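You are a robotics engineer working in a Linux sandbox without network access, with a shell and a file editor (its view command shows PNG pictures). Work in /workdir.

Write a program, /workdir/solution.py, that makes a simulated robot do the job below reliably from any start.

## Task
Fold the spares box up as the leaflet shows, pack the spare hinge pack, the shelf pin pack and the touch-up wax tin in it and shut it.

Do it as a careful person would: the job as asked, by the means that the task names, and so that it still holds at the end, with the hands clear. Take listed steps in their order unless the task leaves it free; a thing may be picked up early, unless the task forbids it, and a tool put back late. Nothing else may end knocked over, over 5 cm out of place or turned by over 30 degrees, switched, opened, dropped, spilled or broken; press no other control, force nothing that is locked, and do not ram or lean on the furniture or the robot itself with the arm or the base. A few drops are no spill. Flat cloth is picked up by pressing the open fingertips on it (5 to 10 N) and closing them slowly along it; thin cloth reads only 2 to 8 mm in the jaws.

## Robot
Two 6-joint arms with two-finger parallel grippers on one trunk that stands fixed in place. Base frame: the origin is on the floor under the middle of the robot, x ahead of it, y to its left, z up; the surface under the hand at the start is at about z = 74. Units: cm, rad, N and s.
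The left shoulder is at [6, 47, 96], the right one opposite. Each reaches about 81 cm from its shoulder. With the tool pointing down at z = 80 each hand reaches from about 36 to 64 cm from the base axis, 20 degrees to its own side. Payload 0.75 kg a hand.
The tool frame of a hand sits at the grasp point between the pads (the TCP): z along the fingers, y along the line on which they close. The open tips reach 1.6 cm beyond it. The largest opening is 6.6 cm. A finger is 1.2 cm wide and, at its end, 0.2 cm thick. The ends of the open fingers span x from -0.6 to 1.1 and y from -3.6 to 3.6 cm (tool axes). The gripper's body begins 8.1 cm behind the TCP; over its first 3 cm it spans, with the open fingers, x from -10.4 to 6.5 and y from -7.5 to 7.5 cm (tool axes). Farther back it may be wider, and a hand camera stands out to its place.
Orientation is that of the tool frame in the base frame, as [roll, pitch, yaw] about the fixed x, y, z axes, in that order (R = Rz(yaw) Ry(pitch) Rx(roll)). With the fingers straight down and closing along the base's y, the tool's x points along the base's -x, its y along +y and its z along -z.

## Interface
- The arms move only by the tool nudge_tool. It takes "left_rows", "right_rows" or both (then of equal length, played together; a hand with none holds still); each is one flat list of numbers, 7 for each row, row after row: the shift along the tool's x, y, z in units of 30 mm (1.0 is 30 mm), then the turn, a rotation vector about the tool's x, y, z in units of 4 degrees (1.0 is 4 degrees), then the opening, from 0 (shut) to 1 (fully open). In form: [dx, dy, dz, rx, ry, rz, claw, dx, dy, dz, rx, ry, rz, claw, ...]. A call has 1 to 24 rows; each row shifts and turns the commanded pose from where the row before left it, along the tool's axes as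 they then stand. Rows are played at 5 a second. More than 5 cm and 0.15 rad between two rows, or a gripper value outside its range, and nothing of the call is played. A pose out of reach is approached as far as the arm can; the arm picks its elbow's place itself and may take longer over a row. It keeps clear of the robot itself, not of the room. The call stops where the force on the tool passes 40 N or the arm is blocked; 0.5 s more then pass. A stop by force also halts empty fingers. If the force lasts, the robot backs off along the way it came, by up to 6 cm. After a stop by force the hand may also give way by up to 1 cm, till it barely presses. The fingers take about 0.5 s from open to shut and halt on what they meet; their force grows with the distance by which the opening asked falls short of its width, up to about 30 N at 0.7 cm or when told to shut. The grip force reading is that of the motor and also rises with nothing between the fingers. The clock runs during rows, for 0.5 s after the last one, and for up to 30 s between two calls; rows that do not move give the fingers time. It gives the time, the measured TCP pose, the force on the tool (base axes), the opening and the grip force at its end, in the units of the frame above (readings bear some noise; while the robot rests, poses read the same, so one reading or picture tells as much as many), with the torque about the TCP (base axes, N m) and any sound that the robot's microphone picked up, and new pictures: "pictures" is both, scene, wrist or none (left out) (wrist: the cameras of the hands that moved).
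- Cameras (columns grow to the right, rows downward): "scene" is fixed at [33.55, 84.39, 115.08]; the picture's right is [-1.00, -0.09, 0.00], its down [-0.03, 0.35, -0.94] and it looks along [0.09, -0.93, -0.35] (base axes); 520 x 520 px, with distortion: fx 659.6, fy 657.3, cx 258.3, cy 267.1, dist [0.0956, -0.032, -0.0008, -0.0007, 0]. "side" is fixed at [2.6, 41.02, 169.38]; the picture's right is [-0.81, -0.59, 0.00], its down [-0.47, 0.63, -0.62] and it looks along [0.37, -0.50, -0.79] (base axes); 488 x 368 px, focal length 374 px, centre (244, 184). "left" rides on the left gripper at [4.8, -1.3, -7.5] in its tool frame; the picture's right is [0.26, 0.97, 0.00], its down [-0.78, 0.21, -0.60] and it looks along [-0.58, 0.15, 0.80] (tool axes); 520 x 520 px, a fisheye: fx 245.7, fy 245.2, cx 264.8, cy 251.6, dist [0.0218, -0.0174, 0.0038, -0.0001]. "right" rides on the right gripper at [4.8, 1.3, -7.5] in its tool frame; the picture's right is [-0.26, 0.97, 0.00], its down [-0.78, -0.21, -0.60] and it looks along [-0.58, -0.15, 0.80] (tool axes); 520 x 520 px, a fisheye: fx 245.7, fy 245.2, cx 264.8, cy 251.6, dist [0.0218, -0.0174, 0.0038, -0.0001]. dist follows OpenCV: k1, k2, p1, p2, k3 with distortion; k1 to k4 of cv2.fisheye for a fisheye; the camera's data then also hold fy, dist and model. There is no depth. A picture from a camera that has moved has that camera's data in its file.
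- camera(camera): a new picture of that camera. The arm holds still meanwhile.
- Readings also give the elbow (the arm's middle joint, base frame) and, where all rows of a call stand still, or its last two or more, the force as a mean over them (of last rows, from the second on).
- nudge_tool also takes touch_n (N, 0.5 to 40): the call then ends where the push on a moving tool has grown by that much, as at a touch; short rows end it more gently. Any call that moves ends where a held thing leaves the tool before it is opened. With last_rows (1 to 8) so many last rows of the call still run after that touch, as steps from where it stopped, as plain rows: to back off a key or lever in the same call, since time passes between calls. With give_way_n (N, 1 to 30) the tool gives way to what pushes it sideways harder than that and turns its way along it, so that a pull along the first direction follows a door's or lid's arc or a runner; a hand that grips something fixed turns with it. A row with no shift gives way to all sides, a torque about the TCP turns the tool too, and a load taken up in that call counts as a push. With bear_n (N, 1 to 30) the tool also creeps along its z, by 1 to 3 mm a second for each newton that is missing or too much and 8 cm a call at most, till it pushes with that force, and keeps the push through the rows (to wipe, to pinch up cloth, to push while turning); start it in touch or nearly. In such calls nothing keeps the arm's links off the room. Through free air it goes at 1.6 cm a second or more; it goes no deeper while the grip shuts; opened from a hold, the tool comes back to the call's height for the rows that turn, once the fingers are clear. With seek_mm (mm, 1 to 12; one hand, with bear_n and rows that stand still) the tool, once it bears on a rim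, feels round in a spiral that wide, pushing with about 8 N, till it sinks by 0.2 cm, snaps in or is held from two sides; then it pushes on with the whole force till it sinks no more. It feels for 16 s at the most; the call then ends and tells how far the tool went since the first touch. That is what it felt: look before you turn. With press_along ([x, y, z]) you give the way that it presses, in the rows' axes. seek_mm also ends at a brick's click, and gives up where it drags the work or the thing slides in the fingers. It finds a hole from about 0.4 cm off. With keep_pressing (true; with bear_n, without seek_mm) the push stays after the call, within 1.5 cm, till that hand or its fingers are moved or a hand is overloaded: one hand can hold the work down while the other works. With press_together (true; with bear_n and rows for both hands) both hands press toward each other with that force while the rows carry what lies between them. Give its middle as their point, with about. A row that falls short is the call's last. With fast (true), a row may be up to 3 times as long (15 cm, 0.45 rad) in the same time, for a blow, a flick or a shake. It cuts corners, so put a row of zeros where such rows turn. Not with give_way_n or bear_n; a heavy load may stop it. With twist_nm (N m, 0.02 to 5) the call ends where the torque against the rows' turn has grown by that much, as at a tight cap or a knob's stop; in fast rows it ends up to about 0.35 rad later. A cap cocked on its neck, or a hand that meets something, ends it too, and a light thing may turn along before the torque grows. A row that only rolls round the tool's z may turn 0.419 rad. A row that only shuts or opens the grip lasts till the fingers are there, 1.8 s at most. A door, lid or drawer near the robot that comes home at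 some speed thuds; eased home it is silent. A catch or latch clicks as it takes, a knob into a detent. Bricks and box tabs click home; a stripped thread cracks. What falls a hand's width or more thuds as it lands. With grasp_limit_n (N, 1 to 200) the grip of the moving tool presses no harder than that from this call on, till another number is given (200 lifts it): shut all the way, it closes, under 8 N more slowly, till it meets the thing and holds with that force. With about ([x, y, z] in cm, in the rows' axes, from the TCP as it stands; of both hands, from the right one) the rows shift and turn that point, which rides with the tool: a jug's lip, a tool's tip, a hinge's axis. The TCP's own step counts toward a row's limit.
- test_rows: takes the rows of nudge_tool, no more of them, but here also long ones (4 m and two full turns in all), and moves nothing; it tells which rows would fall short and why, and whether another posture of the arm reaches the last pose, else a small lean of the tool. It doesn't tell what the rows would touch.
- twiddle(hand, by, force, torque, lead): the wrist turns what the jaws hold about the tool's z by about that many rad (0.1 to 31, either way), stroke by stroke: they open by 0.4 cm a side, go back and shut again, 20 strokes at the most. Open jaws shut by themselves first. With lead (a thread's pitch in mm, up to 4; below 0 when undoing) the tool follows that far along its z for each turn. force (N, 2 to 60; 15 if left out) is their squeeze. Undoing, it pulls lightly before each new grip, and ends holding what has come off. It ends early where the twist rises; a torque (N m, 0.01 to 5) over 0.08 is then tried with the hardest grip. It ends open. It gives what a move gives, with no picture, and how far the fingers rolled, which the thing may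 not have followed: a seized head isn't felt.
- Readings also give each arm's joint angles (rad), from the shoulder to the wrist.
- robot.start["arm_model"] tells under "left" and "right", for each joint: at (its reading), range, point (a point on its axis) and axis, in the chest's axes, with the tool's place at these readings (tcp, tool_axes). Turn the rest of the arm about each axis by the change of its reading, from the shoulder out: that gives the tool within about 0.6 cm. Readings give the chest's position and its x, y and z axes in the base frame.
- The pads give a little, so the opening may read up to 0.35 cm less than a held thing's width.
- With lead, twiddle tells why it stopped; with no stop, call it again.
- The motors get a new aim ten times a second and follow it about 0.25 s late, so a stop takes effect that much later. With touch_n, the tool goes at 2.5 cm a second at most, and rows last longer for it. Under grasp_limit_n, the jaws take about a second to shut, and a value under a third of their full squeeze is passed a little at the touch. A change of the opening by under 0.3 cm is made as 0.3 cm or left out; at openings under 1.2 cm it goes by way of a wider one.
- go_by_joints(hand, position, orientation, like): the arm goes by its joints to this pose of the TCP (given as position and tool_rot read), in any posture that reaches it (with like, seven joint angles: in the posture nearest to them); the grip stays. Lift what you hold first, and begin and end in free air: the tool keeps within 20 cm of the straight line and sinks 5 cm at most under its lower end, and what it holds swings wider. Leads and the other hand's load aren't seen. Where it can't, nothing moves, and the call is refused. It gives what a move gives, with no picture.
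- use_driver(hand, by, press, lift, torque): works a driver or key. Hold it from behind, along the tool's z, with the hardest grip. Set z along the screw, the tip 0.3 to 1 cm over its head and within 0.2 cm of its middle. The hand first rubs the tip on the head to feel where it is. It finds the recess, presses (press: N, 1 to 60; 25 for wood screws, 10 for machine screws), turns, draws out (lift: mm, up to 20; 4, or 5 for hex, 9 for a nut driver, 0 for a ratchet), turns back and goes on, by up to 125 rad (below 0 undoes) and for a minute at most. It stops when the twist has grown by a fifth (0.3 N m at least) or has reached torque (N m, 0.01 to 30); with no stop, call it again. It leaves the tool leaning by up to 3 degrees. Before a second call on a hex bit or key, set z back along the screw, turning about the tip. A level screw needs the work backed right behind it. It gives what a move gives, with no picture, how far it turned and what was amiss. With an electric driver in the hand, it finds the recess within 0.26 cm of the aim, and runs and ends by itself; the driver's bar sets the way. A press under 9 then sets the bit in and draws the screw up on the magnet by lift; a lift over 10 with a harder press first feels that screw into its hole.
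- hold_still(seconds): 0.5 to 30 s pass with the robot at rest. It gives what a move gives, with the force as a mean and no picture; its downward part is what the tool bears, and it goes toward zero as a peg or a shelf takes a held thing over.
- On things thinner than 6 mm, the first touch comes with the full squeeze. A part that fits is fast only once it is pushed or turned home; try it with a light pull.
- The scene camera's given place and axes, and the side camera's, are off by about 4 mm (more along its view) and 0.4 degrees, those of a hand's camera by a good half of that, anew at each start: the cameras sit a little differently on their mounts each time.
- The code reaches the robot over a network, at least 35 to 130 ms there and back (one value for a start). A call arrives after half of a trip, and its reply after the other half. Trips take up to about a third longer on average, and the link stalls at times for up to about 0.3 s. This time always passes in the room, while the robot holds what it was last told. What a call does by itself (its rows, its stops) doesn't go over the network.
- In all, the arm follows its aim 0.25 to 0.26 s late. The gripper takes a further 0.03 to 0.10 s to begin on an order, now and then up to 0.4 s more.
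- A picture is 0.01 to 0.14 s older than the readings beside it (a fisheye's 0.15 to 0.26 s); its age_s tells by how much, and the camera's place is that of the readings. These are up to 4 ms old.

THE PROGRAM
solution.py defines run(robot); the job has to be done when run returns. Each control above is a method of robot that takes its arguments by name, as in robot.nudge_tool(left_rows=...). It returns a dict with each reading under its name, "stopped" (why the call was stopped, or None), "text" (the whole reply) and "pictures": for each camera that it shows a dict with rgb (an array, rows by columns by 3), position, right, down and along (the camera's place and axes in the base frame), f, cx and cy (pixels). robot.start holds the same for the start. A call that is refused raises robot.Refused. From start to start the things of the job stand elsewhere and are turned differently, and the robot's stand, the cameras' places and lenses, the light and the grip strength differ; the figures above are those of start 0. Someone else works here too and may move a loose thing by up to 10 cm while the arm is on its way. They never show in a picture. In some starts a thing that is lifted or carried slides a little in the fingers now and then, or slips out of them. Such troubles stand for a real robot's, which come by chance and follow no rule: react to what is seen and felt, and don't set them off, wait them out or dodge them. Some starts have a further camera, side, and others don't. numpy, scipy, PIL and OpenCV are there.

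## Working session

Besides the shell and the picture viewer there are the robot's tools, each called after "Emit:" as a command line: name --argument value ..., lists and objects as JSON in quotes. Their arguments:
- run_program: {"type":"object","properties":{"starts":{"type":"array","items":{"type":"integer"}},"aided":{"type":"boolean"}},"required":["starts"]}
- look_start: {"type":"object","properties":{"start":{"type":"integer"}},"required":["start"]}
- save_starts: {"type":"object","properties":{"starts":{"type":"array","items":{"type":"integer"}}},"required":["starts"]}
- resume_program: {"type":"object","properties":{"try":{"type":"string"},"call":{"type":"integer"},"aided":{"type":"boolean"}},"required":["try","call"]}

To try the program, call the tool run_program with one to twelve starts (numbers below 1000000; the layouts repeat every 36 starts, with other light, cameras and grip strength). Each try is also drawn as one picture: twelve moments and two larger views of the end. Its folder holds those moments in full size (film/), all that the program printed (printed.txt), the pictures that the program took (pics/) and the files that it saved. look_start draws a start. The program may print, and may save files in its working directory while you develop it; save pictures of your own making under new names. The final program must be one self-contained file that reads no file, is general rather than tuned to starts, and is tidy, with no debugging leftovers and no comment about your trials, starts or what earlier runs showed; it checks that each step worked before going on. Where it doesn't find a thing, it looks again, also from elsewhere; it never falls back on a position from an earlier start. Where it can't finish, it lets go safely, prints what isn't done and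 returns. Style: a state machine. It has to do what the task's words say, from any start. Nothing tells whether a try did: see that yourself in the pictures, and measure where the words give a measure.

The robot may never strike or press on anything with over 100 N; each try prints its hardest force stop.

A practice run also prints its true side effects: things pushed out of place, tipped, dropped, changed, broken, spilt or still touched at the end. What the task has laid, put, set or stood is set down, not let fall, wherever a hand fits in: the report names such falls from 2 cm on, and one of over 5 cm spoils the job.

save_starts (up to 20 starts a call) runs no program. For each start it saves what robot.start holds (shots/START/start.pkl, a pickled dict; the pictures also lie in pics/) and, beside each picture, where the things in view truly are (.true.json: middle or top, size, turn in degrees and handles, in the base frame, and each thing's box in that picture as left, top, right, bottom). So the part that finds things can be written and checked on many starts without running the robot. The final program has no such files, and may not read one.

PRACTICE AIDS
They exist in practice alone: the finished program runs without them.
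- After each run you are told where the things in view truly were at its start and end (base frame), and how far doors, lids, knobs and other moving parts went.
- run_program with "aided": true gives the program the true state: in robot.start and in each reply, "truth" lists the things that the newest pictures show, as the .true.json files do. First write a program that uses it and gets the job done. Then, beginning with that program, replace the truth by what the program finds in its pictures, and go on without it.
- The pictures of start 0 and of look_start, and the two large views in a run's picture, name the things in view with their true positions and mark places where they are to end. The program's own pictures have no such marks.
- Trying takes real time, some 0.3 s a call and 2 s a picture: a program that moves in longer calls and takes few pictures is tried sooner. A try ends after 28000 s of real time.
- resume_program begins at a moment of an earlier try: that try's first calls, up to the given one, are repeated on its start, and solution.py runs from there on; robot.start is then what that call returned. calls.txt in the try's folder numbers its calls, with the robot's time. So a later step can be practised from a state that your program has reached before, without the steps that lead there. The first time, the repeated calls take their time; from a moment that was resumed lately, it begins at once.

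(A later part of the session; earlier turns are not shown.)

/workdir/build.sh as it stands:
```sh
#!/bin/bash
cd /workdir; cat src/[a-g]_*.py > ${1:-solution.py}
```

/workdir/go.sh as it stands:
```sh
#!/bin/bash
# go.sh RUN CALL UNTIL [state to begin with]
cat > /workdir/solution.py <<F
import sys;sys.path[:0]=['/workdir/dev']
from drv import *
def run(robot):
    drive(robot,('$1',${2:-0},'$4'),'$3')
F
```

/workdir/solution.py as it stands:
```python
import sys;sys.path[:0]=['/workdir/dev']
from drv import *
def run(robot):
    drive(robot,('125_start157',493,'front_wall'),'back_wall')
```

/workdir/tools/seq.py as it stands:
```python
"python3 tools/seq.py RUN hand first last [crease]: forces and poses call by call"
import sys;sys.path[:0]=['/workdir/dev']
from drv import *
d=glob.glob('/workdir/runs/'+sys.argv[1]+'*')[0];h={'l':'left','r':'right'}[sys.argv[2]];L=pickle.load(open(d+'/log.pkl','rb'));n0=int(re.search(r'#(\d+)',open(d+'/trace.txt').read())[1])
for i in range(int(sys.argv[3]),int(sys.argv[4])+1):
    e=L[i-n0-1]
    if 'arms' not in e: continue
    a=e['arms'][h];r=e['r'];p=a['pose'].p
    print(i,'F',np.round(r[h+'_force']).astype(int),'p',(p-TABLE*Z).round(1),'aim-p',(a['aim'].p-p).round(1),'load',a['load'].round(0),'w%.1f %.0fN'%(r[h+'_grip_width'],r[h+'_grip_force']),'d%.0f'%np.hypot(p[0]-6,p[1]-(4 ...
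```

```bash
cd /workdir && head -24 runs/129_start157/trace.txt | cut -c1-170; python3 tools/seq.py 129 r 504 545 "front wall" "wall top" "inner wall" | cut -c1-130
```

```text
== front_wall #493 t=1040 in=57/80 bw=0/3 ns=92/91 nfe=86/88 nbe=85/86 fs=89/88 fbe=86/86 @39.8,-5.6,3 e-0.0,2.5,2
#493 press l
#499   look l 1p q0.73  @39.6,-8.0,1 e-0.2,0.1,0
#504 roll_wall_over r
#524 lock_wall r
#533   look r 2p q0.57 fw=90/52 top=80/37 in=100/80 @39.7,-8.1,2 e-0.4,0.0,-0
#549   look r 2p q0.60 fw=96/37 @39.7,-7.9,2 e-0.5,-0.0,0
#549 lock_wall r
#556   look r 1p q0.55 fw=92/37 top=80/37 in=100/80 @39.8,-7.9,2 e-0.4,-0.0,0
#577   look r 4p q0.56 fw=72/33 @39.9,-8.0,3 e-0.4,0.0,-0
#577 FAULT can't make out the front wall ['front_wall:255', 'look:37', 'look:216']
== recover #577 t=1237 fw=72/33 top=64/37 in=80/80 bw=2/2 lid=-2/-2 ns=89/89 nfe=89/85 nbe=85/86 fs=87/85 ffe=88/86 fbe=86/86 @39.9,-8.0,3 e-0.4,0.0,-0
#586   look l 1p q0.79  @39.9,-7.9,3 e-0.4,0.1,1
#597   look r 3p q0.91 fw=29/33 @39.9,-8.0,3 e-0.4,0.0,1
== front_wall #597 t=1306 fw=29/33 top=60/37 in=63/80 bw=2/2 lid=-3/-2? ns=89/89 nfe=86/85 nbe=86/86 fs=85/85 ffe=87/86 fbe=86/86 @39.9,-8.0,3 e-0.4,0.0,1
#597 press l
#606 roll_wall_over r
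#611 FAULT stopped in row 12 (right hand): the force on the tool passed its limit at 42 N (the readings are from after the stop); the commanded pose is now the m ['front_
== recover #611 t=1335 fw=32/33 top=57/42 in=64/86 bw=2/2 lid=-3/-2 ns=89/91 nfe=86/94 nbe=85/86 fs=86/90 ffe=87/94 fbe=86/86 @40.0,-8.0,2 e-0.3,-0.2,-1
#621   look l 1p q0.75  @40.0,-7.8,3 e-0.3,0.1,0
#626   look r 1p q0.90 fw=36/34 @40.0,-7.8,3 e-0.3,0.1,0
== front_wall #626 t=1365 fw=36/34 top=55/37 in=61/80 bw=3/2 lid=-3/-2? ns=91/91 nfe=88/87 nbe=85/86 fs=88/88 ffe=87/86 fbe=86/86 @40.0,-7.8,3 e-0.3,0.1,0
#626 press l
#636 roll_wall_over r
504 F [ 3  1 -1] p [ 30.  -40.1  22.1] aim-p [ 0.   0.1 -0.1] load [0. 0. 0.] w6.5 0N d25 52 31 80 
505 F [-8 -5  3] p [ 39.9 -21.1  11.4] aim-p [-0.1 -0.   0.1] load [0. 0. 0.] w6.5 0N d43 52 31 80 
506 F [-7 -4  2] p [ 39.9 -21.1  11.4] aim-p [-0.1 -0.   0.1] load [0. 0. 0.] w6.5 0N d43 52 31 80 
508 F [ 9  4 -2] p [ 39.8 -21.   11.3] aim-p [ 0.1 -0.1  0.2] load [0. 0. 0.] w6.5 0N d43 52 31 80 
509 F [-8 -5  4] p [ 39.8 -14.9   6.6] aim-p [-0.1  0.5  0.4] load [0. 0. 0.] w6.6 1N d47 81 31 80 
510 F [ 2 -1  4] p [ 39.9 -15.5   5.9] aim-p [-0.2  0.3  0.3] load [0. 0. 0.] w4.3 1N d46 85 31 80 
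511 F [-8 -8  1] p [ 39.9 -15.4   5.1] aim-p [-0.2  0.4  0.3] load [0. 0. 0.] w3.7 1N d46 85 31 80 
512 F [-8 -9  2] p [ 39.9 -15.4   4.4] aim-p [-0.2  0.4  0.2] load [-0. -0. -2.] w3.4 0N d46 86 42 84 
513 F [2 1 6] p [ 39.8 -15.5   2.5] aim-p [-0.1  0.2  0. ] load [-0. -0. -2.] w2.9 1N d46 88 52 98 
514 F [3 2 5] p [ 39.8 -15.4   0.8] aim-p [-0.   0.1 -0. ] load [0. 0. 0.] w2.9 0N d46 88 55 102 
515 F [ 9  9 -6] p [ 39.8 -15.7   0.7] aim-p [-0.1  0.2  0.1] load [0. 0. 0.] w2.1 0N d46 89 57 109 
516 F [12 12 -1] p [ 39.9 -16.3   0.7] aim-p [-0.2  0.1  0.1] load [0. 0. 0.] w0.8 33N d46 90 62 118 
517 F [12 10 -1] p [ 39.9 -16.3   0.7] aim-p [-0.1  0.   0. ] load [0. 0. 0.] w0.8 33N d46 90 62 118 
518 F [ 7  6 -6] p [ 39.8 -16.2   0.7] aim-p [-0.  -0.   0.1] load [0. 0. 0.] w1.4 1N d46 90 61 115 
519 F [ 2  3 -8] p [ 39.5 -16.1   2.9] aim-p [ 0.2 -0.2  0.1] load [0. 0. 0.] w1.5 2N d46 90 57 114 
520 F [-1 -1 -1] p [ 39.6 -16.2   3. ] aim-p [ 0.1 -0.1 -0. ] load [0. 0. 0.] w0.9 6N d46 90 60 119 
521 F [-12 -13   6] p [ 39.9 -16.4   3. ] aim-p [-0.1  0.1 -0. ] load [0. 0. 0.] w1.2 33N d46 90 72 108 
522 F [11 10 -1] p [ 39.8 -16.3   2.8] aim-p [-0.  -0.   0.2] load [0. 0. 0.] w0.8 32N d46 90 59 120 
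523 F [ 6  7 -6] p [ 39.8 -16.2   2.9] aim-p [-0.  -0.1  0.1] load [0. 0. 0.] w2.5 1N d46 89 55 106 
524 F [ 1  0 -7] p [ 39.9 -16.3  10.9] aim-p [-0.2  0.1  0.1] load [0. 0. 0.] w2.5 0N d46 52 37 80 
525 F [2 2 4] p [ 39.8 -16.3   8.8] aim-p [-0.1  0.1  0.2] load [0. 0. 0.] w5.0 0N d46 52 37 80 
526 F [2 1 4] p [ 39.8 -16.3   8.8] aim-p [-0.1  0.1  0.2] load [0. 0. 0.] w5.0 0N d46 52 37 80 
528 F [ 8  8 -1] p [ 40.  -10.7  17.4] aim-p [0.1 0.1 0.1] load [0. 0. 0.] w6.6 0N d50 52 37 80 
529 F [ 8  8 -3] p [ 40.1 -10.7  17.4] aim-p [0.  0.1 0.1] load [0. 0. 0.] w6.6 0N d50 52 37 80 
531 F [11  3 -5] p [ 39.7 -20.6  10.2] aim-p [0.1 0.  0.4] load [0. 0. 0.] w6.6 0N d43 52 37 80 
532 F [10  3 -6] p [ 39.8 -20.6  10.2] aim-p [0.  0.  0.4] load [0. 0. 0.] w6.6 0N d43 52 37 80 
534 F [-10  -7   0] p [ 40.1 -16.8   9.1] aim-p [-0.2 -0.1  0.1] load [0. 0. 0.] w5.3 0N d46 52 37 80 
535 F [-8 -7  2] p [ 40.  -16.3   8.8] aim-p [-0.1 -0.1  0.2] load [0. 0. 0.] w5.0 0N d46 52 37 80 
536 F [-6 -5  2] p [ 40.  -16.3   8.8] aim-p [-0.1 -0.1  0.2] load [0. 0. 0.] w5.0 0N d46 52 37 80 
537 F [-3 -9 15] p [ 40.4 -17.9   3.2] aim-p [-0.5  1.5 -0.2] load [0. 0. 0.] w5.2 6N d45 21 78 51 
538 F [-1 -2  4] p [ 40.  -16.6   2.7] aim-p [0.  0.2 0.3] load [0. 0. 0.] w0.0 26N d46 27 60 102 
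539 F [-8 -9  2] p [ 40.1 -16.4   3. ] aim-p [-0.1  0.   0. ] load [0. 0. 0.] w0.0 26N d46 27 56 102 
540 F [ 9  9 -5] p [ 40.  -16.4   3. ] aim-p [-0.  0.  0.] load [0. 0. 0.] w0.0 26N d46 28 53 105 
541 F [10  8 -4] p [ 40.1 -16.2   3.1] aim-p [-0.1 -0.1 -0.1] load [0. 0. 0.] w3.0 0N d46 24 52 105 
542 F [ 0  0 -7] p [ 40.  -16.4   9.8] aim-p [-0.   0.   0.2] load [0. 0. 0.] w3.0 0N d46 37 37 80 
543 F [13  5 -3] p [ 44.  -19.1  14.5] aim-p [-0.3  0.1  0.2] load [0. 0. 0.] w6.6 0N d47 37 37 80 
544 F [11  6 -2] p [ 44.  -19.1  14.6] aim-p [-0.3  0.1  0.2] load [0. 0. 0.] w6.6 0N d47 37 37 80 
```

```bash
cd /workdir && cp /tmp/e_before_rock.py src/e_moves.py && cp /tmp/g_before_rock.py src/g_job.py && grep -n "nudge" src/e_moves.py
sed -n '/#6[0-9][0-9] prise . near wing/,/== pack/p' runs/125_start158/trace.txt | cut -c1-200 | head -20; sed -n '/== tuck/,$p' runs/125_start158/trace.txt | cut -c1-220; python3 tools/seq.py 125_start163 r 518 527 flap "back wall"; sed -n '/== back_wall/,/== lid_flaps/p' runs/125_start163/trace.txt | cut -c1-200
```

```text
82:    the narrow wall top, or the crease behind that gives instead; so the outer finger first nudges
86:    wide, nudge = (cut.length + .35, .65) if name == "inner wall" else (OPEN, .2)
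95:    hand.go(*(cut.hand(cut.at(edge + x, z), -6, wide, 1) for x, z in ((.55, -.1), (-nudge, 0))), step=.25, rest=2)
#612 prise l near wing
#628 press r
#638 fold_over l
#656   look l 1p q0.83 nW=90/91 @39.2,-6.0,-5 e0.5,-0.3,-0
#659 prise l flap
#668   look l 1p q0.72  @39.2,-6.3,-5 e0.6,-0.3,0
#684 press r
#684 FAULT no free way for the right hand to [41. 13. 83.] ['lid_flaps:284', 'prise_up:155', 'strip:134', '__enter__:141', 'holding:238', 'perform:44', 'perform:221', 'travel:141', 'route:136']
== recover #684 t=1478 fw=90/90 top=79/83 in=100/96 bw=0/7 flap=32/39 ns=89/89? nW=90/91 nfe=90/90 nbe=83/83 fs=90/90? fW=91/91 ffe=90/90? fbe=92/92 @39.2,-6.3,-5 e0.6,0.5,0
#693   look l 1p q0.84  @39.2,-7.2,-5 e0.6,-0.3,0
#697   look l 1p q0.88 flap=37/39 @39.2,-7.2,-5 e0.6,-0.3,0
== lid_flaps #697 t=1501 fw=90/90 top=78/83 in=100/96? bw=6/7 lid=-0/-2 flap=37/39 ns=89/89? nW=91/91 nfe=90/90 nbe=83/83 fs=90/90 fW=91/91 ffe=90/90? fbe=92/92 @39.2,-7.2,-5 e0.6,-0.3,0
#697 press r
#706 fold_over l
#720   look l 1p q0.80 flap=66/66 @39.2,-7.1,-5 e0.6,-0.3,0
== pack #722 t=1543 fw=91/90? top=78/83 in=100/96 bw=0/7 flap=66/66 ns=89/89 nW=91/91 nfe=90/90? nbe=83/83 fs=90/90 fW=91/91 ffe=90/90? fbe=92/92 @39.2,-7.1,-5 e0.6,-0.3,0
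== tuck #847 t=1813 fw=91/90 top=77/83 in=100/96 bw=1/84 lid=24/49 flap=66/65? ns=89/89? nW=91/91 nfe=90/90 nbe=90/89 fs=90/90? fW=91/91 ffe=90/90 fbe=90/92 @39.2,-7.1,-5 e0.6,-0.2,0
#862   look r 4p q0.60 lid=64/60 @39.2,-7.6,-5 e0.6,-0.2,-1
#862 FAULT can't make out the lid ['tuck:367', 'look_at_lid:401', 'look:37', 'look:216']
== recover #862 t=1857 fw=90/90? top=77/84 in=100/96 bw=90/90 lid=64/60 flap=64/65 ns=89/89 nW=91/91 nfe=90/90? nbe=90/90 fs=90/90 fW=91/91 ffe=90/90? fbe=90/92 @39.2,-7.6,-5 e0.6,-0.2,-1
#879   look l 3p q0.70  @39.0,-8.0,-5 e0.6,-0.2,-1
#885   look l 1p q0.70 flap=66/65 @39.0,-8.0,-5 e0.6,-0.2,-1
== lift_lid #885 t=1954 fw=90/90? top=77/84 in=100/96? bw=49/47 lid=32/33 flap=66/65 ns=89/89 nW=91/91 nfe=90/90 nbe=89/86 fs=90/90 fW=92/91 ffe=90/90? fbe=91/92 @39.0,-8.0,-5 e0.6,-0.2,-1
== shut #885 t=1954 fw=90/90? top=77/84 in=100/96? bw=49/47 lid=32/33 flap=66/65 ns=89/89 nW=91/91 nfe=90/90 nbe=89/86 fs=90/90 fW=92/91 ffe=90/90? fbe=91/92 @39.0,-8.0,-5 e0.6,-0.2,-1
#885 press r
#895 bring_lid_over l
#902   look l 1p q0.67  @39.0,-8.0,-5 e0.5,-0.2,-1
== tuck #913 t=2043 fw=90/90 top=77/84 in=100/96 bw=49/88 lid=32/42 flap=66/65? ns=89/89? nW=91/91 nfe=90/90 nbe=90/90 fs=90/90? fW=92/90 ffe=90/90 fbe=90/92 @39.0,-8.0,-5 e0.5,-0.2,-1
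#925   look r 3p q0.59 lid=60/58 @39.1,-8.8,-5 e0.6,-0.2,-1
#939   look r 2p q0.72 lid=82/81 @39.1,-8.8,-5 e0.6,-0.2,-1
#943   look r 1p q0.87  @39.1,-8.8,-5 e0.6,-0.2,-1
== check #955 t=2171 fw=89/90 top=77/84 in=100/95 bw=87/88 lid=5/94 flap=90/86 ns=90/90? nW=91/90? nfe=90/90 nbe=90/90 fs=90/90? fW=92/90 ffe=90/90 fbe=90/90 @39.1,-8.8,-5 e0.6,-0.2,-1
#960   look r 1p q0.71 lid=94/94 @39.1,-8.7,-4 e0.6,-0.1,-0
END fw=89/90 top=77/84 in=100/95 bw=87/88? lid=94/94 flap=90/86 ns=90/90 nW=91/90 nfe=90/90 nbe=90/90? fs=91/90 fW=92/90 ffe=90/90 fbe=90/90? @39.1,-8.7,-4 e0.6,-0.1,-0 961 143
== back_wall #495 t=1055 fw=91/90 top=80/80 in=100/99 ns=88/90 nfe=90/90 nbe=86/85 fs=89/90 ffe=90/90 fbe=88/88 @38.3,-4.0,-0 e-0.1,-0.2,-0
#495 prise l flap
#510 press r
#518 raise_back_wall l
#526 FAULT stopped in row 1 (right hand): the force on the tool passed its limit at 40 N (the readings are from after the stop); the commanded pose is now the me ['back_wall:270', 'perform:44', 'perfo
== recover #526 t=1110 fw=90/90 top=80/81 in=100/99 lid=-0/2 flap=26/46 ns=91/90 nfe=90/90 nbe=86/85 fs=90/90 ffe=90/90 fbe=88/87 @38.6,-4.5,-0 e0.1,-0.3,-0
#538   look l 1p q0.87  @38.6,-4.5,-1 e-0.0,-0.2,-1
== back_wall #538 t=1138 fw=90/90 top=80/81 in=100/99 flap=28/27? ns=91/90 nfe=90/90 nbe=86/85 fs=90/90 ffe=90/90 fbe=88/87 @38.6,-4.5,-1 e-0.0,-0.2,-1
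#538 press r
#547 raise_back_wall l
#564   look l 1p q0.87 lid=0/-0? flap=21/21 @38.7,-4.3,-1 e-0.0,-0.3,-1
== lid_flaps #566 t=1216 fw=90/90 top=80/81 in=100/98 bw=2/4? flap=21/21 ns=91/90 nfe=90/90 nbe=85/85 fs=90/90 ffe=90/90 fbe=88/88 @38.7,-4.3,-1 e-0.0,-0.3,-1Traceback (most recent call last):
  File "/workdir/tools/seq.py", line 9, in <module>
    print(i,'F',np.round(r[h+'_force']).astype(int),'p',(p-TABLE*Z).round(1),'aim-p',(a['aim'].p-p).round(1),'load',a['load'].round(0),'w%.1f %.0fN'%(r[h+'_grip_width'],r[h+'_grip_force']),'d%.0f'%np.hypot(p[0]-6,p[1]-(47 if h=='left' else -47)),*['%.0f'%e['T'][n]['now'] for n in sys.argv[5:]],(r['stopped'] or '')[:18])
                                                                                                                                                                                                                                                               ~~~~~~^^^
KeyError: 'flap'
```

```bash
cd /workdir && ./build.sh cand_130.py && ./go.sh 0 0 none
```

```text
(no output)
```

Emit:
run_program --starts '[168,169,170,171,172,173,174,175,176,177,178,179]' --aided true

```text
start 168: the program ran to its end; ended at 2164 s after 991 calls; force stops 1, the hardest at 40 N; side effects: none; picture: runs/130_start168/film.png
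truly, at the start (base frame, cm): spares box middle [35.6, -7.6, 74.1], turned -4.0 degrees; spare hinge pack middle [59.3, -30.2, 75.2], turned -140.0 degrees; spares box inside top [35.6, -7.4, 74.3], turned -4.0 degrees; shelf pin pack middle [38.6, -55.0, 75.1], turned 3.0 degrees; touch-up wax tin middle [46.1, 37.6, 75.2], turned -54.0 degrees; spares box back wall middle [36.3, 3.7, 74.1], turned to -0.0 degrees (shut 90.0, open 0.0); spares box lid middle [37.0, 14.5, 74.1], turned to 0.0 degrees (shut 90.0, open 0.0); spares box left back ear middle [24.1, 4.5, 74.1], turned to 0.0 degrees (shut 90.0, open 0.0); spares box right back ear middle [48.6, 2.9, 74.1], turned to 0.0 degrees (shut 90.0, open 0.0); spares box left lid wing middle [25.8, 15.6, 74.1], turned to 0.0 degrees (shut 90.0, open 0.0); spares box left side middle [23.3, -6.8, 74.1], turned to 0.0 degrees (shut 90.0, open 0.0); spares box right lid wing middle [48.3, 14.1, 74.1], turned to 0.0 degrees (shut 90.0, open 0.0); spares box right side middle [47.9, -8.4, 74.1], turned to 0.0 degrees (shut 90.0, open 0.0); spares box lid flap middle [37.7, 24.8, 74.1], turned to 0.0 degrees (shut 90.0, open 0.0); box leaflet middle [64.0, 0.5, 87.3], turned -90.0 degrees; spares box front wall middle [34.9, -18.9, 74.1], turned to -0.0 degrees (shut 90.0, open 0.0)
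truly, at the end (base frame, cm): spares box middle [37.1, -7.9, 74.1], turned -8.0 degrees; spare hinge pack middle [40.7, -8.5, 75.5], turned 82.0 degrees; spares box inside top [37.2, -7.7, 74.3], turned -8.0 degrees; shelf pin pack middle [33.0, -10.7, 75.4], turned 83.0 degrees; touch-up wax tin middle [33.5, -3.7, 75.5], turned -137.0 degrees; spares box wall top middle [36.0, -16.1, 79.5], turned to 81.9 degrees (shut 90.0, open 0.0); spares box front wall middle [36.0, -16.5, 76.8], turned to 89.5 degrees (shut 90.0, open 0.0); spares box left front ear middle [29.3, -15.2, 76.8], turned to 89.6 degrees (shut 90.0, open 0.0); spares box inner wall middle [36.0, -15.8, 76.9], turned to 97.3 degrees (shut 90.0, open 0.0); spares box lid flap middle [36.1, -15.3, 76.7], turned to 85.7 degrees (shut 90.0, open 0.0); spares box right front ear middle [42.7, -17.1, 76.8], turned to 89.6 degrees (shut 90.0, open 0.0); spares box lid middle [37.2, -7.2, 79.2], turned to 94.1 degrees (shut 90.0, open 0.0); spares box left side middle [27.6, -6.5, 76.8], turned to 89.7 degrees (shut 90.0, open 0.0); spares box left lid wing middle [28.2, -6.2, 77.1], turned to 93.1 degrees (shut 90.0, open 0.0); spares box right side middle [46.7, -9.2, 76.8], turned to 89.6 degrees (shut 90.0, open 0.0); spares box right lid wing middle [46.1, -8.7, 77.1], turned to 94.8 degrees (shut 90.0, open 0.0)
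truly, parts that move: spares box back wall turns from 90 (shut) to 0 (open) degrees: -0 at the start, -0.4 to 90.5 on the way, 87.7 at the end; spares box lid turns from 90 (shut) to 0 (open) degrees: 0 at the start, -1.5 to 94.1 on the way, 94.1 at the end; spares box left back ear turns from 90 (shut) to 0 (open) degrees: 0 at the start, -54.7 to 144.6 on the way, 89.5 at the end; spares box right back ear turns from 90 (shut) to 0 (open) degrees: 0 at the start, -22.3 to 144.1 on the way, 89.5 at the end; spares box left lid wing turns from 90 (shut) to 0 (open) degrees: 0 at the start, 0 to 156.1 on the way, 93.1 at the end; spares box left side turns from 90 (shut) to 0 (open) degrees: 0 at the start, 0 to 153.6 on the way, 89.7 at the end; spares box right lid wing turns from 90 (shut) to 0 (open) degrees: 0 at the start, 0 to 159.5 on the way, 94.8 at the end; spares box right side turns from 90 (shut) to 0 (open) degrees: 0 at the start, 0 to 144.3 on the way, 89.6 at the end
sides: stopped in row 4 (right hand): the force on the tool passed its limit at 40 N (the readings are from after the stop); the commanded pose is now the measured one
END 991 151 gap 0

start 169: the program ran to its end; ended at 1857 s after 866 calls; force stops 0; side effects: none; picture: runs/130_start169/film.png
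truly, at the start (base frame, cm): spares box middle [39.7, -10.0, 74.1], turned 2.0 degrees; spare hinge pack middle [57.3, -30.9, 75.2], turned -109.0 degrees; spares box inside top [39.7, -9.9, 74.3], turned 2.0 degrees; shelf pin pack middle [33.1, -39.2, 75.1], turned -139.0 degrees; touch-up wax tin middle [39.7, 35.8, 75.2], turned -72.0 degrees; spares box back wall middle [39.3, 1.3, 74.1], turned to -0.0 degrees (shut 90.0, open 0.0); spares box left back ear middle [27.0, 0.9, 74.1], turned to 0.0 degrees (shut 90.0, open 0.0); spares box lid middle [39.0, 12.1, 74.1], turned to 0.0 degrees (shut 90.0, open 0.0); spares box left lid wing middle [27.8, 12.1, 74.1], turned to 0.0 degrees (shut 90.0, open 0.0); spares box inner wall middle [40.1, -27.3, 74.1], turned to -0.0 degrees (shut 90.0, open 0.0); spares box wall top middle [40.1, -24.4, 74.1], turned to -0.0 degrees (shut 90.0, open 0.0); spares box left side middle [27.3, -10.4, 74.1], turned to 0.0 degrees (shut 90.0, open 0.0); spares box front wall middle [40.0, -21.4, 74.1], turned to -0.0 degrees (shut 90.0, open 0.0); spares box right back ear middle [51.6, 1.5, 74.1], turned to 0.0 degrees (shut 90.0, open 0.0); spares box right lid wing middle [50.3, 12.7, 74.1], turned to 0.0 degrees (shut 90.0, open 0.0); spares box right front ear middle [52.3, -21.0, 74.1], turned to -0.0 degrees (shut 90.0, open 0.0)
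truly, at the end (base frame, cm): spares box middle [38.3, -7.0, 74.1], turned -4.0 degrees; spare hinge pack middle [41.9, -7.0, 75.5], turned -95.0 degrees; spares box inside top [38.3, -6.8, 74.3], turned -4.0 degrees; shelf pin pack middle [34.4, -9.9, 75.4], turned -94.0 degrees; touch-up wax tin middle [34.6, -3.4, 75.5], turned -131.0 degrees; spares box wall top middle [37.7, -15.3, 79.5], turned to 82.6 degrees (shut 90.0, open 0.0); spares box left front ear middle [31.0, -14.8, 76.8], turned to 89.6 degrees (shut 90.0, open 0.0); spares box front wall middle [37.7, -15.6, 76.8], turned to 89.5 degrees (shut 90.0, open 0.0); spares box inner wall middle [37.7, -14.9, 76.9], turned to 96.6 degrees (shut 90.0, open 0.0); spares box lid flap middle [37.8, -14.5, 76.8], turned to 86.0 degrees (shut 90.0, open 0.0); spares box lid middle [38.3, -6.3, 79.2], turned to 93.8 degrees (shut 90.0, open 0.0); spares box left side middle [28.6, -6.3, 76.8], turned to 89.5 degrees (shut 90.0, open 0.0); spares box left lid wing middle [29.2, -5.9, 77.1], turned to 90.6 degrees (shut 90.0, open 0.0); spares box right lid wing middle [47.4, -7.2, 77.1], turned to 92.6 degrees (shut 90.0, open 0.0); spares box right side middle [47.9, -7.6, 76.8], turned to 89.5 degrees (shut 90.0, open 0.0); spares box left back ear middle [32.1, 1.8, 76.8], turned to 89.5 degrees (shut 90.0, open 0.0)
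truly, parts that move: spares box back wall turns from 90 (shut) to 0 (open) degrees: -0 at the start, -0.4 to 90.5 on the way, 87.8 at the end; spares box left back ear turns from 90 (shut) to 0 (open) degrees: 0 at the start, -42.5 to 141.6 on the way, 89.5 at the end; spares box lid turns from 90 (shut) to 0 (open) degrees: 0 at the start, -1.6 to 93.8 on the way, 93.8 at the end; spares box left lid wing turns from 90 (shut) to 0 (open) degrees: 0 at the start, 0 to 152.9 on the way, 90.6 at the end; spares box inner wall turns from 90 (shut) to 0 (open) degrees: -0 at the start, -0 to 109.1 on the way, 96.6 at the end; spares box wall top turns from 90 (shut) to 0 (open) degrees: -0 at the start, -0.8 to 106.6 on the way, 82.6 at the end; spares box left side turns from 90 (shut) to 0 (open) degrees: 0 at the start, 0 to 150.2 on the way, 89.5 at the end; spares box front wall turns from 90 (shut) to 0 (open) degrees: -0 at the start, -0.2 to 90.5 on the way, 89.5 at the end
END 866 127 gap -2

start 170: the program ran to its end; ended at 2042 s after 923 calls; force stops 0; side effects: none; picture: runs/130_start170/film.png
truly, at the start (base frame, cm): spares box middle [41.3, -7.9, 74.1], turned -6.0 degrees; spare hinge pack middle [65.9, -29.5, 75.2], turned -57.0 degrees; spares box inside top [41.3, -7.8, 74.3], turned -6.0 degrees; shelf pin pack middle [45.3, -33.3, 75.1], turned 172.0 degrees; touch-up wax tin middle [31.9, 32.6, 75.2], turned 162.0 degrees; spares box left back ear middle [30.3, 4.6, 74.1], turned to 0.0 degrees (shut 90.0, open 0.0); spares box left lid wing middle [32.5, 15.6, 74.1], turned to 0.0 degrees (shut 90.0, open 0.0); spares box back wall middle [42.5, 3.3, 74.1], turned to -0.0 degrees (shut 90.0, open 0.0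); spares box lid middle [43.6, 14.1, 74.1], turned to 0.0 degrees (shut 90.0, open 0.0); spares box left side middle [29.1, -6.6, 74.1], turned to 0.0 degrees (shut 90.0, open 0.0); spares box inner wall middle [39.5, -25.1, 74.1], turned to -0.0 degrees (shut 90.0, open 0.0); spares box wall top middle [39.8, -22.2, 74.1], turned to -0.0 degrees (shut 90.0, open 0.0); spares box lid flap middle [44.7, 24.4, 74.1], turned to 0.0 degrees (shut 90.0, open 0.0); spares box left front ear middle [27.9, -17.8, 74.1], turned to -0.0 degrees (shut 90.0, open 0.0); spares box front wall middle [40.1, -19.2, 74.1], turned to -0.0 degrees (shut 90.0, open 0.0); spares box right lid wing middle [54.9, 13.2, 74.1], turned to 0.0 degrees (shut 90.0, open 0.0)
truly, at the end (base frame, cm): spares box middle [38.2, -4.4, 74.1], turned 0.0 degrees; spare hinge pack middle [41.9, -3.9, 75.5], turned 90.0 degrees; spares box inside top [38.2, -4.2, 74.3], turned 0.0 degrees; shelf pin pack middle [34.3, -7.7, 75.4], turned -89.0 degrees; touch-up wax tin middle [34.1, -0.4, 75.5], turned 165.0 degrees; spares box wall top middle [38.2, -12.7, 79.5], turned to 82.8 degrees (shut 90.0, open 0.0); spares box left front ear middle [31.5, -12.8, 76.8], turned to 89.6 degrees (shut 90.0, open 0.0); spares box front wall middle [38.2, -13.1, 76.8], turned to 89.5 degrees (shut 90.0, open 0.0); spares box inner wall middle [38.2, -12.4, 76.9], turned to 96.4 degrees (shut 90.0, open 0.0); spares box lid flap middle [38.2, -11.9, 76.9], turned to 86.7 degrees (shut 90.0, open 0.0); spares box right front ear middle [45.0, -12.7, 76.8], turned to 89.6 degrees (shut 90.0, open 0.0); spares box left side middle [28.5, -4.4, 76.8], turned to 89.8 degrees (shut 90.0, open 0.0); spares box left lid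 wing middle [29.1, -4.1, 77.2], turned to 92.8 degrees (shut 90.0, open 0.0); spares box lid middle [38.2, -3.7, 79.3], turned to 93.2 degrees (shut 90.0, open 0.0); spares box left back ear middle [31.4, 3.9, 76.8], turned to 89.5 degrees (shut 90.0, open 0.0); spares box back wall middle [38.1, 4.4, 76.8], turned to 88.0 degrees (shut 90.0, open 0.0)
truly, parts that move: spares box left back ear turns from 90 (shut) to 0 (open) degrees: 0 at the start, -65.2 to 146.6 on the way, 89.5 at the end; spares box left lid wing turns from 90 (shut) to 0 (open) degrees: 0 at the start, 0 to 156 on the way, 92.8 at the end; spares box back wall turns from 90 (shut) to 0 (open) degrees: -0 at the start, -0.2 to 90.5 on the way, 88 at the end; spares box lid turns from 90 (shut) to 0 (open) degrees: 0 at the start, -1.5 to 93.2 on the way, 93.2 at the end; spares box left side turns from 90 (shut) to 0 (open) degrees: 0 at the start, 0 to 156.8 on the way, 89.8 at the end; spares box inner wall turns from 90 (shut) to 0 (open) degrees: -0 at the start, -0 to 109.7 on the way, 96.4 at the end; spares box wall top turns from 90 (shut) to 0 (open) degrees: -0 at the start, -0.9 to 104.4 on the way, 82.8 at the end; spares box lid flap turns from 90 (shut) to 0 (open) degrees: 0 at the start, -12.7 to 131.5 on the way, 86.7 at the end
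END 923 138 gap 0

start 171: the program ran to its end; ended at 2055 s after 944 calls; force stops 0; side effects: none; picture: runs/130_start171/film.png
truly, at the start (base frame, cm): spares box middle [40.8, 0.4, 74.1], turned -4.0 degrees; spare hinge pack middle [48.3, -32.6, 75.2], turned -168.0 degrees; spares box inside top [40.9, 0.6, 74.3], turned -4.0 degrees; shelf pin pack middle [29.2, -29.3, 75.1], turned -116.0 degrees; touch-up wax tin middle [56.6, 37.1, 75.2], turned -66.0 degrees; spares box left back ear middle [29.4, 12.5, 74.1], turned to 0.0 degrees (shut 90.0, open 0.0); spares box inner wall middle [39.6, -16.8, 74.1], turned to -0.0 degrees (shut 90.0, open 0.0); spares box back wall middle [41.7, 11.7, 74.1], turned to -0.0 degrees (shut 90.0, open 0.0); spares box left side middle [28.6, 1.3, 74.1], turned to 0.0 degrees (shut 90.0, open 0.0); spares box wall top middle [39.8, -13.9, 74.1], turned to -0.0 degrees (shut 90.0, open 0.0); spares box front wall middle [40.0, -10.9, 74.1], turned to -0.0 degrees (shut 90.0, open 0.0); spares box left lid wing middle [31.3, 23.6, 74.1], turned to 0.0 degrees (shut 90.0, open 0.0); spares box lid middle [42.5, 22.4, 74.1], turned to 0.0 degrees (shut 90.0, open 0.0); spares box left front ear middle [27.7, -9.9, 74.1], turned to -0.0 degrees (shut 90.0, open 0.0); spares box right front ear middle [52.3, -11.8, 74.1], turned to -0.0 degrees (shut 90.0, open 0.0); spares box right back ear middle [53.9, 10.7, 74.1], turned to 0.0 degrees (shut 90.0, open 0.0)
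truly, at the end (base frame, cm): spares box middle [38.2, -4.3, 74.1], turned 1.0 degrees; spare hinge pack middle [41.7, -4.3, 75.5], turned -89.0 degrees; spares box inside top [38.2, -4.1, 74.3], turned 1.0 degrees; shelf pin pack middle [34.5, -7.6, 75.4], turned -89.0 degrees; touch-up wax tin middle [34.4, -0.8, 75.5], turned -157.0 degrees; spares box wall top middle [38.3, -12.6, 79.5], turned to 81.3 degrees (shut 90.0, open 0.0); spares box left front ear middle [31.6, -12.7, 76.8], turned to 89.6 degrees (shut 90.0, open 0.0); spares box front wall middle [38.3, -13.0, 76.8], turned to 89.5 degrees (shut 90.0, open 0.0); spares box inner wall middle [38.3, -12.2, 76.9], turned to 97.8 degrees (shut 90.0, open 0.0); spares box lid flap middle [38.3, -11.8, 76.8], turned to 86.0 degrees (shut 90.0, open 0.0); spares box right front ear middle [45.1, -12.5, 76.8], turned to 89.6 degrees (shut 90.0, open 0.0); spares box left side middle [28.5, -4.5, 76.8], turned to 89.7 degrees (shut 90.0, open 0.0); spares box left lid wing middle [29.0, -4.0, 77.2], turned to 91.8 degrees (shut 90.0, open 0.0); spares box lid middle [38.2, -3.6, 79.2], turned to 93.8 degrees (shut 90.0, open 0.0); spares box left back ear middle [31.3, 3.9, 76.8], turned to 89.5 degrees (shut 90.0, open 0.0); spares box back wall middle [38.0, 4.5, 76.8], turned to 87.7 degrees (shut 90.0, open 0.0)
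truly, parts that move: spares box left back ear turns from 90 (shut) to 0 (open) degrees: 0 at the start, -68 to 143.3 on the way, 89.5 at the end; spares box inner wall turns from 90 (shut) to 0 (open) degrees: -0 at the start, -0 to 109.2 on the way, 97.8 at the end; spares box back wall turns from 90 (shut) to 0 (open) degrees: -0 at the start, -0.6 to 90.5 on the way, 87.7 at the end; spares box left side turns from 90 (shut) to 0 (open) degrees: 0 at the start, 0 to 157.7 on the way, 89.7 at the end; spares box wall top turns from 90 (shut) to 0 (open) degrees: -0 at the start, -1.7 to 105 on the way, 81.3 at the end; spares box front wall turns from 90 (shut) to 0 (open) degrees: -0 at the start, -0.3 to 90.5 on the way, 89.5 at the end; spares box left lid wing turns from 90 (shut) to 0 (open) degrees: 0 at the start, 0 to 154.1 on the way, 91.8 at the end; spares box lid turns from 90 (shut) to 0 (open) degrees: 0 at the start, -1.8 to 93.8 on the way, 93.8 at the end
END 944 140 gap -4

start 172: the program ran to its end; ended at 2709 s after 1164 calls; force stops 1, the hardest at 40 N; side effects: none; picture: runs/130_start172/film.png
truly, at the start (base frame, cm): spares box middle [35.5, -9.3, 74.1], turned -4.0 degrees; spare hinge pack middle [50.3, -45.3, 75.2], turned 134.0 degrees; spares box inside top [35.5, -9.2, 74.3], turned -4.0 degrees; shelf pin pack middle [30.2, -36.9, 75.1], turned -112.0 degrees; touch-up wax tin middle [58.2, 34.5, 75.2], turned 99.0 degrees; spares box inner wall middle [34.3, -26.5, 74.1], turned to -0.0 degrees (shut 90.0, open 0.0); spares box wall top middle [34.5, -23.6, 74.1], turned to -0.0 degrees (shut 90.0, open 0.0); spares box left back ear middle [24.0, 2.8, 74.1], turned to 0.0 degrees (shut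 90.0, open 0.0); spares box back wall middle [36.3, 2.0, 74.1], turned to -0.0 degrees (shut 90.0, open 0.0); spares box front wall middle [34.7, -20.6, 74.1], turned to -0.0 degrees (shut 90.0, open 0.0); spares box right front ear middle [47.0, -21.4, 74.1], turned to -0.0 degrees (shut 90.0, open 0.0); spares box left lid wing middle [25.8, 13.9, 74.1], turned to 0.0 degrees (shut 90.0, open 0.0); spares box left side middle [23.2, -8.5, 74.1], turned to 0.0 degrees (shut 90.0, open 0.0); spares box lid middle [37.0, 12.8, 74.1], turned to 0.0 degrees (shut 90.0, open 0.0); spares box left front ear middle [22.5, -19.7, 74.1], turned to -0.0 degrees (shut 90.0, open 0.0); spares box right back ear middle [48.6, 1.1, 74.1], turned to 0.0 degrees (shut 90.0, open 0.0)
truly, at the end (base frame, cm): spares box middle [39.3, -8.5, 74.1], turned 2.0 degrees; spare hinge pack middle [42.8, -8.1, 75.5], turned -89.0 degrees; spares box inside top [39.3, -8.3, 74.3], turned 2.0 degrees; shelf pin pack middle [35.6, -12.0, 75.4], turned -89.0 degrees; touch-up wax tin middle [35.3, -4.7, 75.5], turned 29.0 degrees; spares box wall top middle [39.5, -16.9, 79.5], turned to 82.4 degrees (shut 90.0, open 0.0); spares box left front ear middle [32.8, -17.0, 76.8], turned to 89.6 degrees (shut 90.0, open 0.0); spares box front wall middle [39.5, -17.2, 76.8], turned to 89.5 degrees (shut 90.0, open 0.0); spares box inner wall middle [39.5, -16.5, 76.9], turned to 96.8 degrees (shut 90.0, open 0.0); spares box lid flap middle [39.5, -16.0, 76.7], turned to 85.7 degrees (shut 90.0, open 0.0); spares box right front ear middle [46.2, -16.6, 76.8], turned to 89.6 degrees (shut 90.0, open 0.0); spares box left side middle [29.6, -8.8, 76.8], turned to 89.6 degrees (shut 90.0, open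 0.0); spares box left lid wing middle [30.1, -8.3, 77.1], turned to 90.1 degrees (shut 90.0, open 0.0); spares box lid middle [39.2, -7.8, 79.2], turned to 94.1 degrees (shut 90.0, open 0.0); spares box right lid wing middle [48.2, -7.8, 77.1], turned to 95.5 degrees (shut 90.0, open 0.0); spares box right side middle [48.9, -8.2, 76.8], turned to 89.6 degrees (shut 90.0, open 0.0)
truly, parts that move: spares box inner wall turns from 90 (shut) to 0 (open) degrees: -0 at the start, -0 to 109.2 on the way, 96.8 at the end; spares box wall top turns from 90 (shut) to 0 (open) degrees: -0 at the start, -4.1 to 102.6 on the way, 82.4 at the end; spares box left back ear turns from 90 (shut) to 0 (open) degrees: 0 at the start, -57.7 to 145.1 on the way, 89.5 at the end; spares box back wall turns from 90 (shut) to 0 (open) degrees: -0 at the start, -0.5 to 90.5 on the way, 87.7 at the end; spares box front wall turns from 90 (shut) to 0 (open) degrees: -0 at the start, -2.4 to 90.5 on the way, 89.5 at the end; spares box right front ear turns from 90 (shut) to 0 (open) degrees: -0 at the start, -65 to 146.4 on the way, 89.6 at the end; spares box left lid wing turns from 90 (shut) to 0 (open) degrees: 0 at the start, 0 to 151.6 on the way, 90.1 at the end; spares box left side turns from 90 (shut) to 0 (open) degrees: 0 at the start, 0 to 154.5 on the way, 89.6 at the end
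sides: stopped in row 9 (right hand): the force on the tool passed its limit at 40 N (the readings are from after the stop); the commanded pose is now the measured one
crease_inner_wall: no free way for the left hand to [ 38. -18.  83.]
tuck: can't make out the lid
tuck: can't make out the lid
tuck: can't make out the lid
END 1164 176 gap -1

start 173: the program ran to its end; ended at 2012 s after 938 calls; force stops 1, the hardest at 49 N; side effects: none; picture: runs/130_start173/film.png
truly, at the start (base frame, cm): spares box middle [37.7, -8.2, 74.1], turned 24.0 degrees; spare hinge pack middle [42.0, -37.6, 75.2], turned -15.0 degrees; spares box inside top [37.6, -8.0, 74.3], turned 24.0 degrees; shelf pin pack middle [36.9, -47.5, 75.1], turned -21.0 degrees; touch-up wax tin middle [57.3, 35.6, 75.2], turned -146.0 degrees; spares box back wall middle [33.0, 2.1, 74.1], turned to -0.0 degrees (shut 90.0, open 0.0); spares box right back ear middle [44.2, 7.1, 74.1], turned to 0.0 degrees (shut 90.0, open 0.0); spares box lid middle [28.6, 12.0, 74.1], turned to 0.0 degrees (shut 90.0, open 0.0); spares box inner wall middle [44.8, -23.9, 74.1], turned to -0.0 degrees (shut 90.0, open 0.0); spares box right lid wing middle [38.7, 16.9, 74.1], turned to 0.0 degrees (shut 90.0, open 0.0); spares box wall top middle [43.6, -21.2, 74.1], turned to -0.0 degrees (shut 90.0, open 0.0); spares box left back ear middle [21.8, -3.0, 74.1], turned to 0.0 degrees (shut 90.0, open 0.0); spares box right side middle [48.9, -3.1, 74.1], turned to 0.0 degrees (shut 90.0, open 0.0); spares box front wall middle [42.3, -18.5, 74.1], turned to -0.0 degrees (shut 90.0, open 0.0); spares box left front ear middle [31.1, -23.5, 74.1], turned to -0.0 degrees (shut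 90.0, open 0.0); spares box left lid wing middle [18.2, 7.6, 74.1], turned to 0.0 degrees (shut 90.0, open 0.0)
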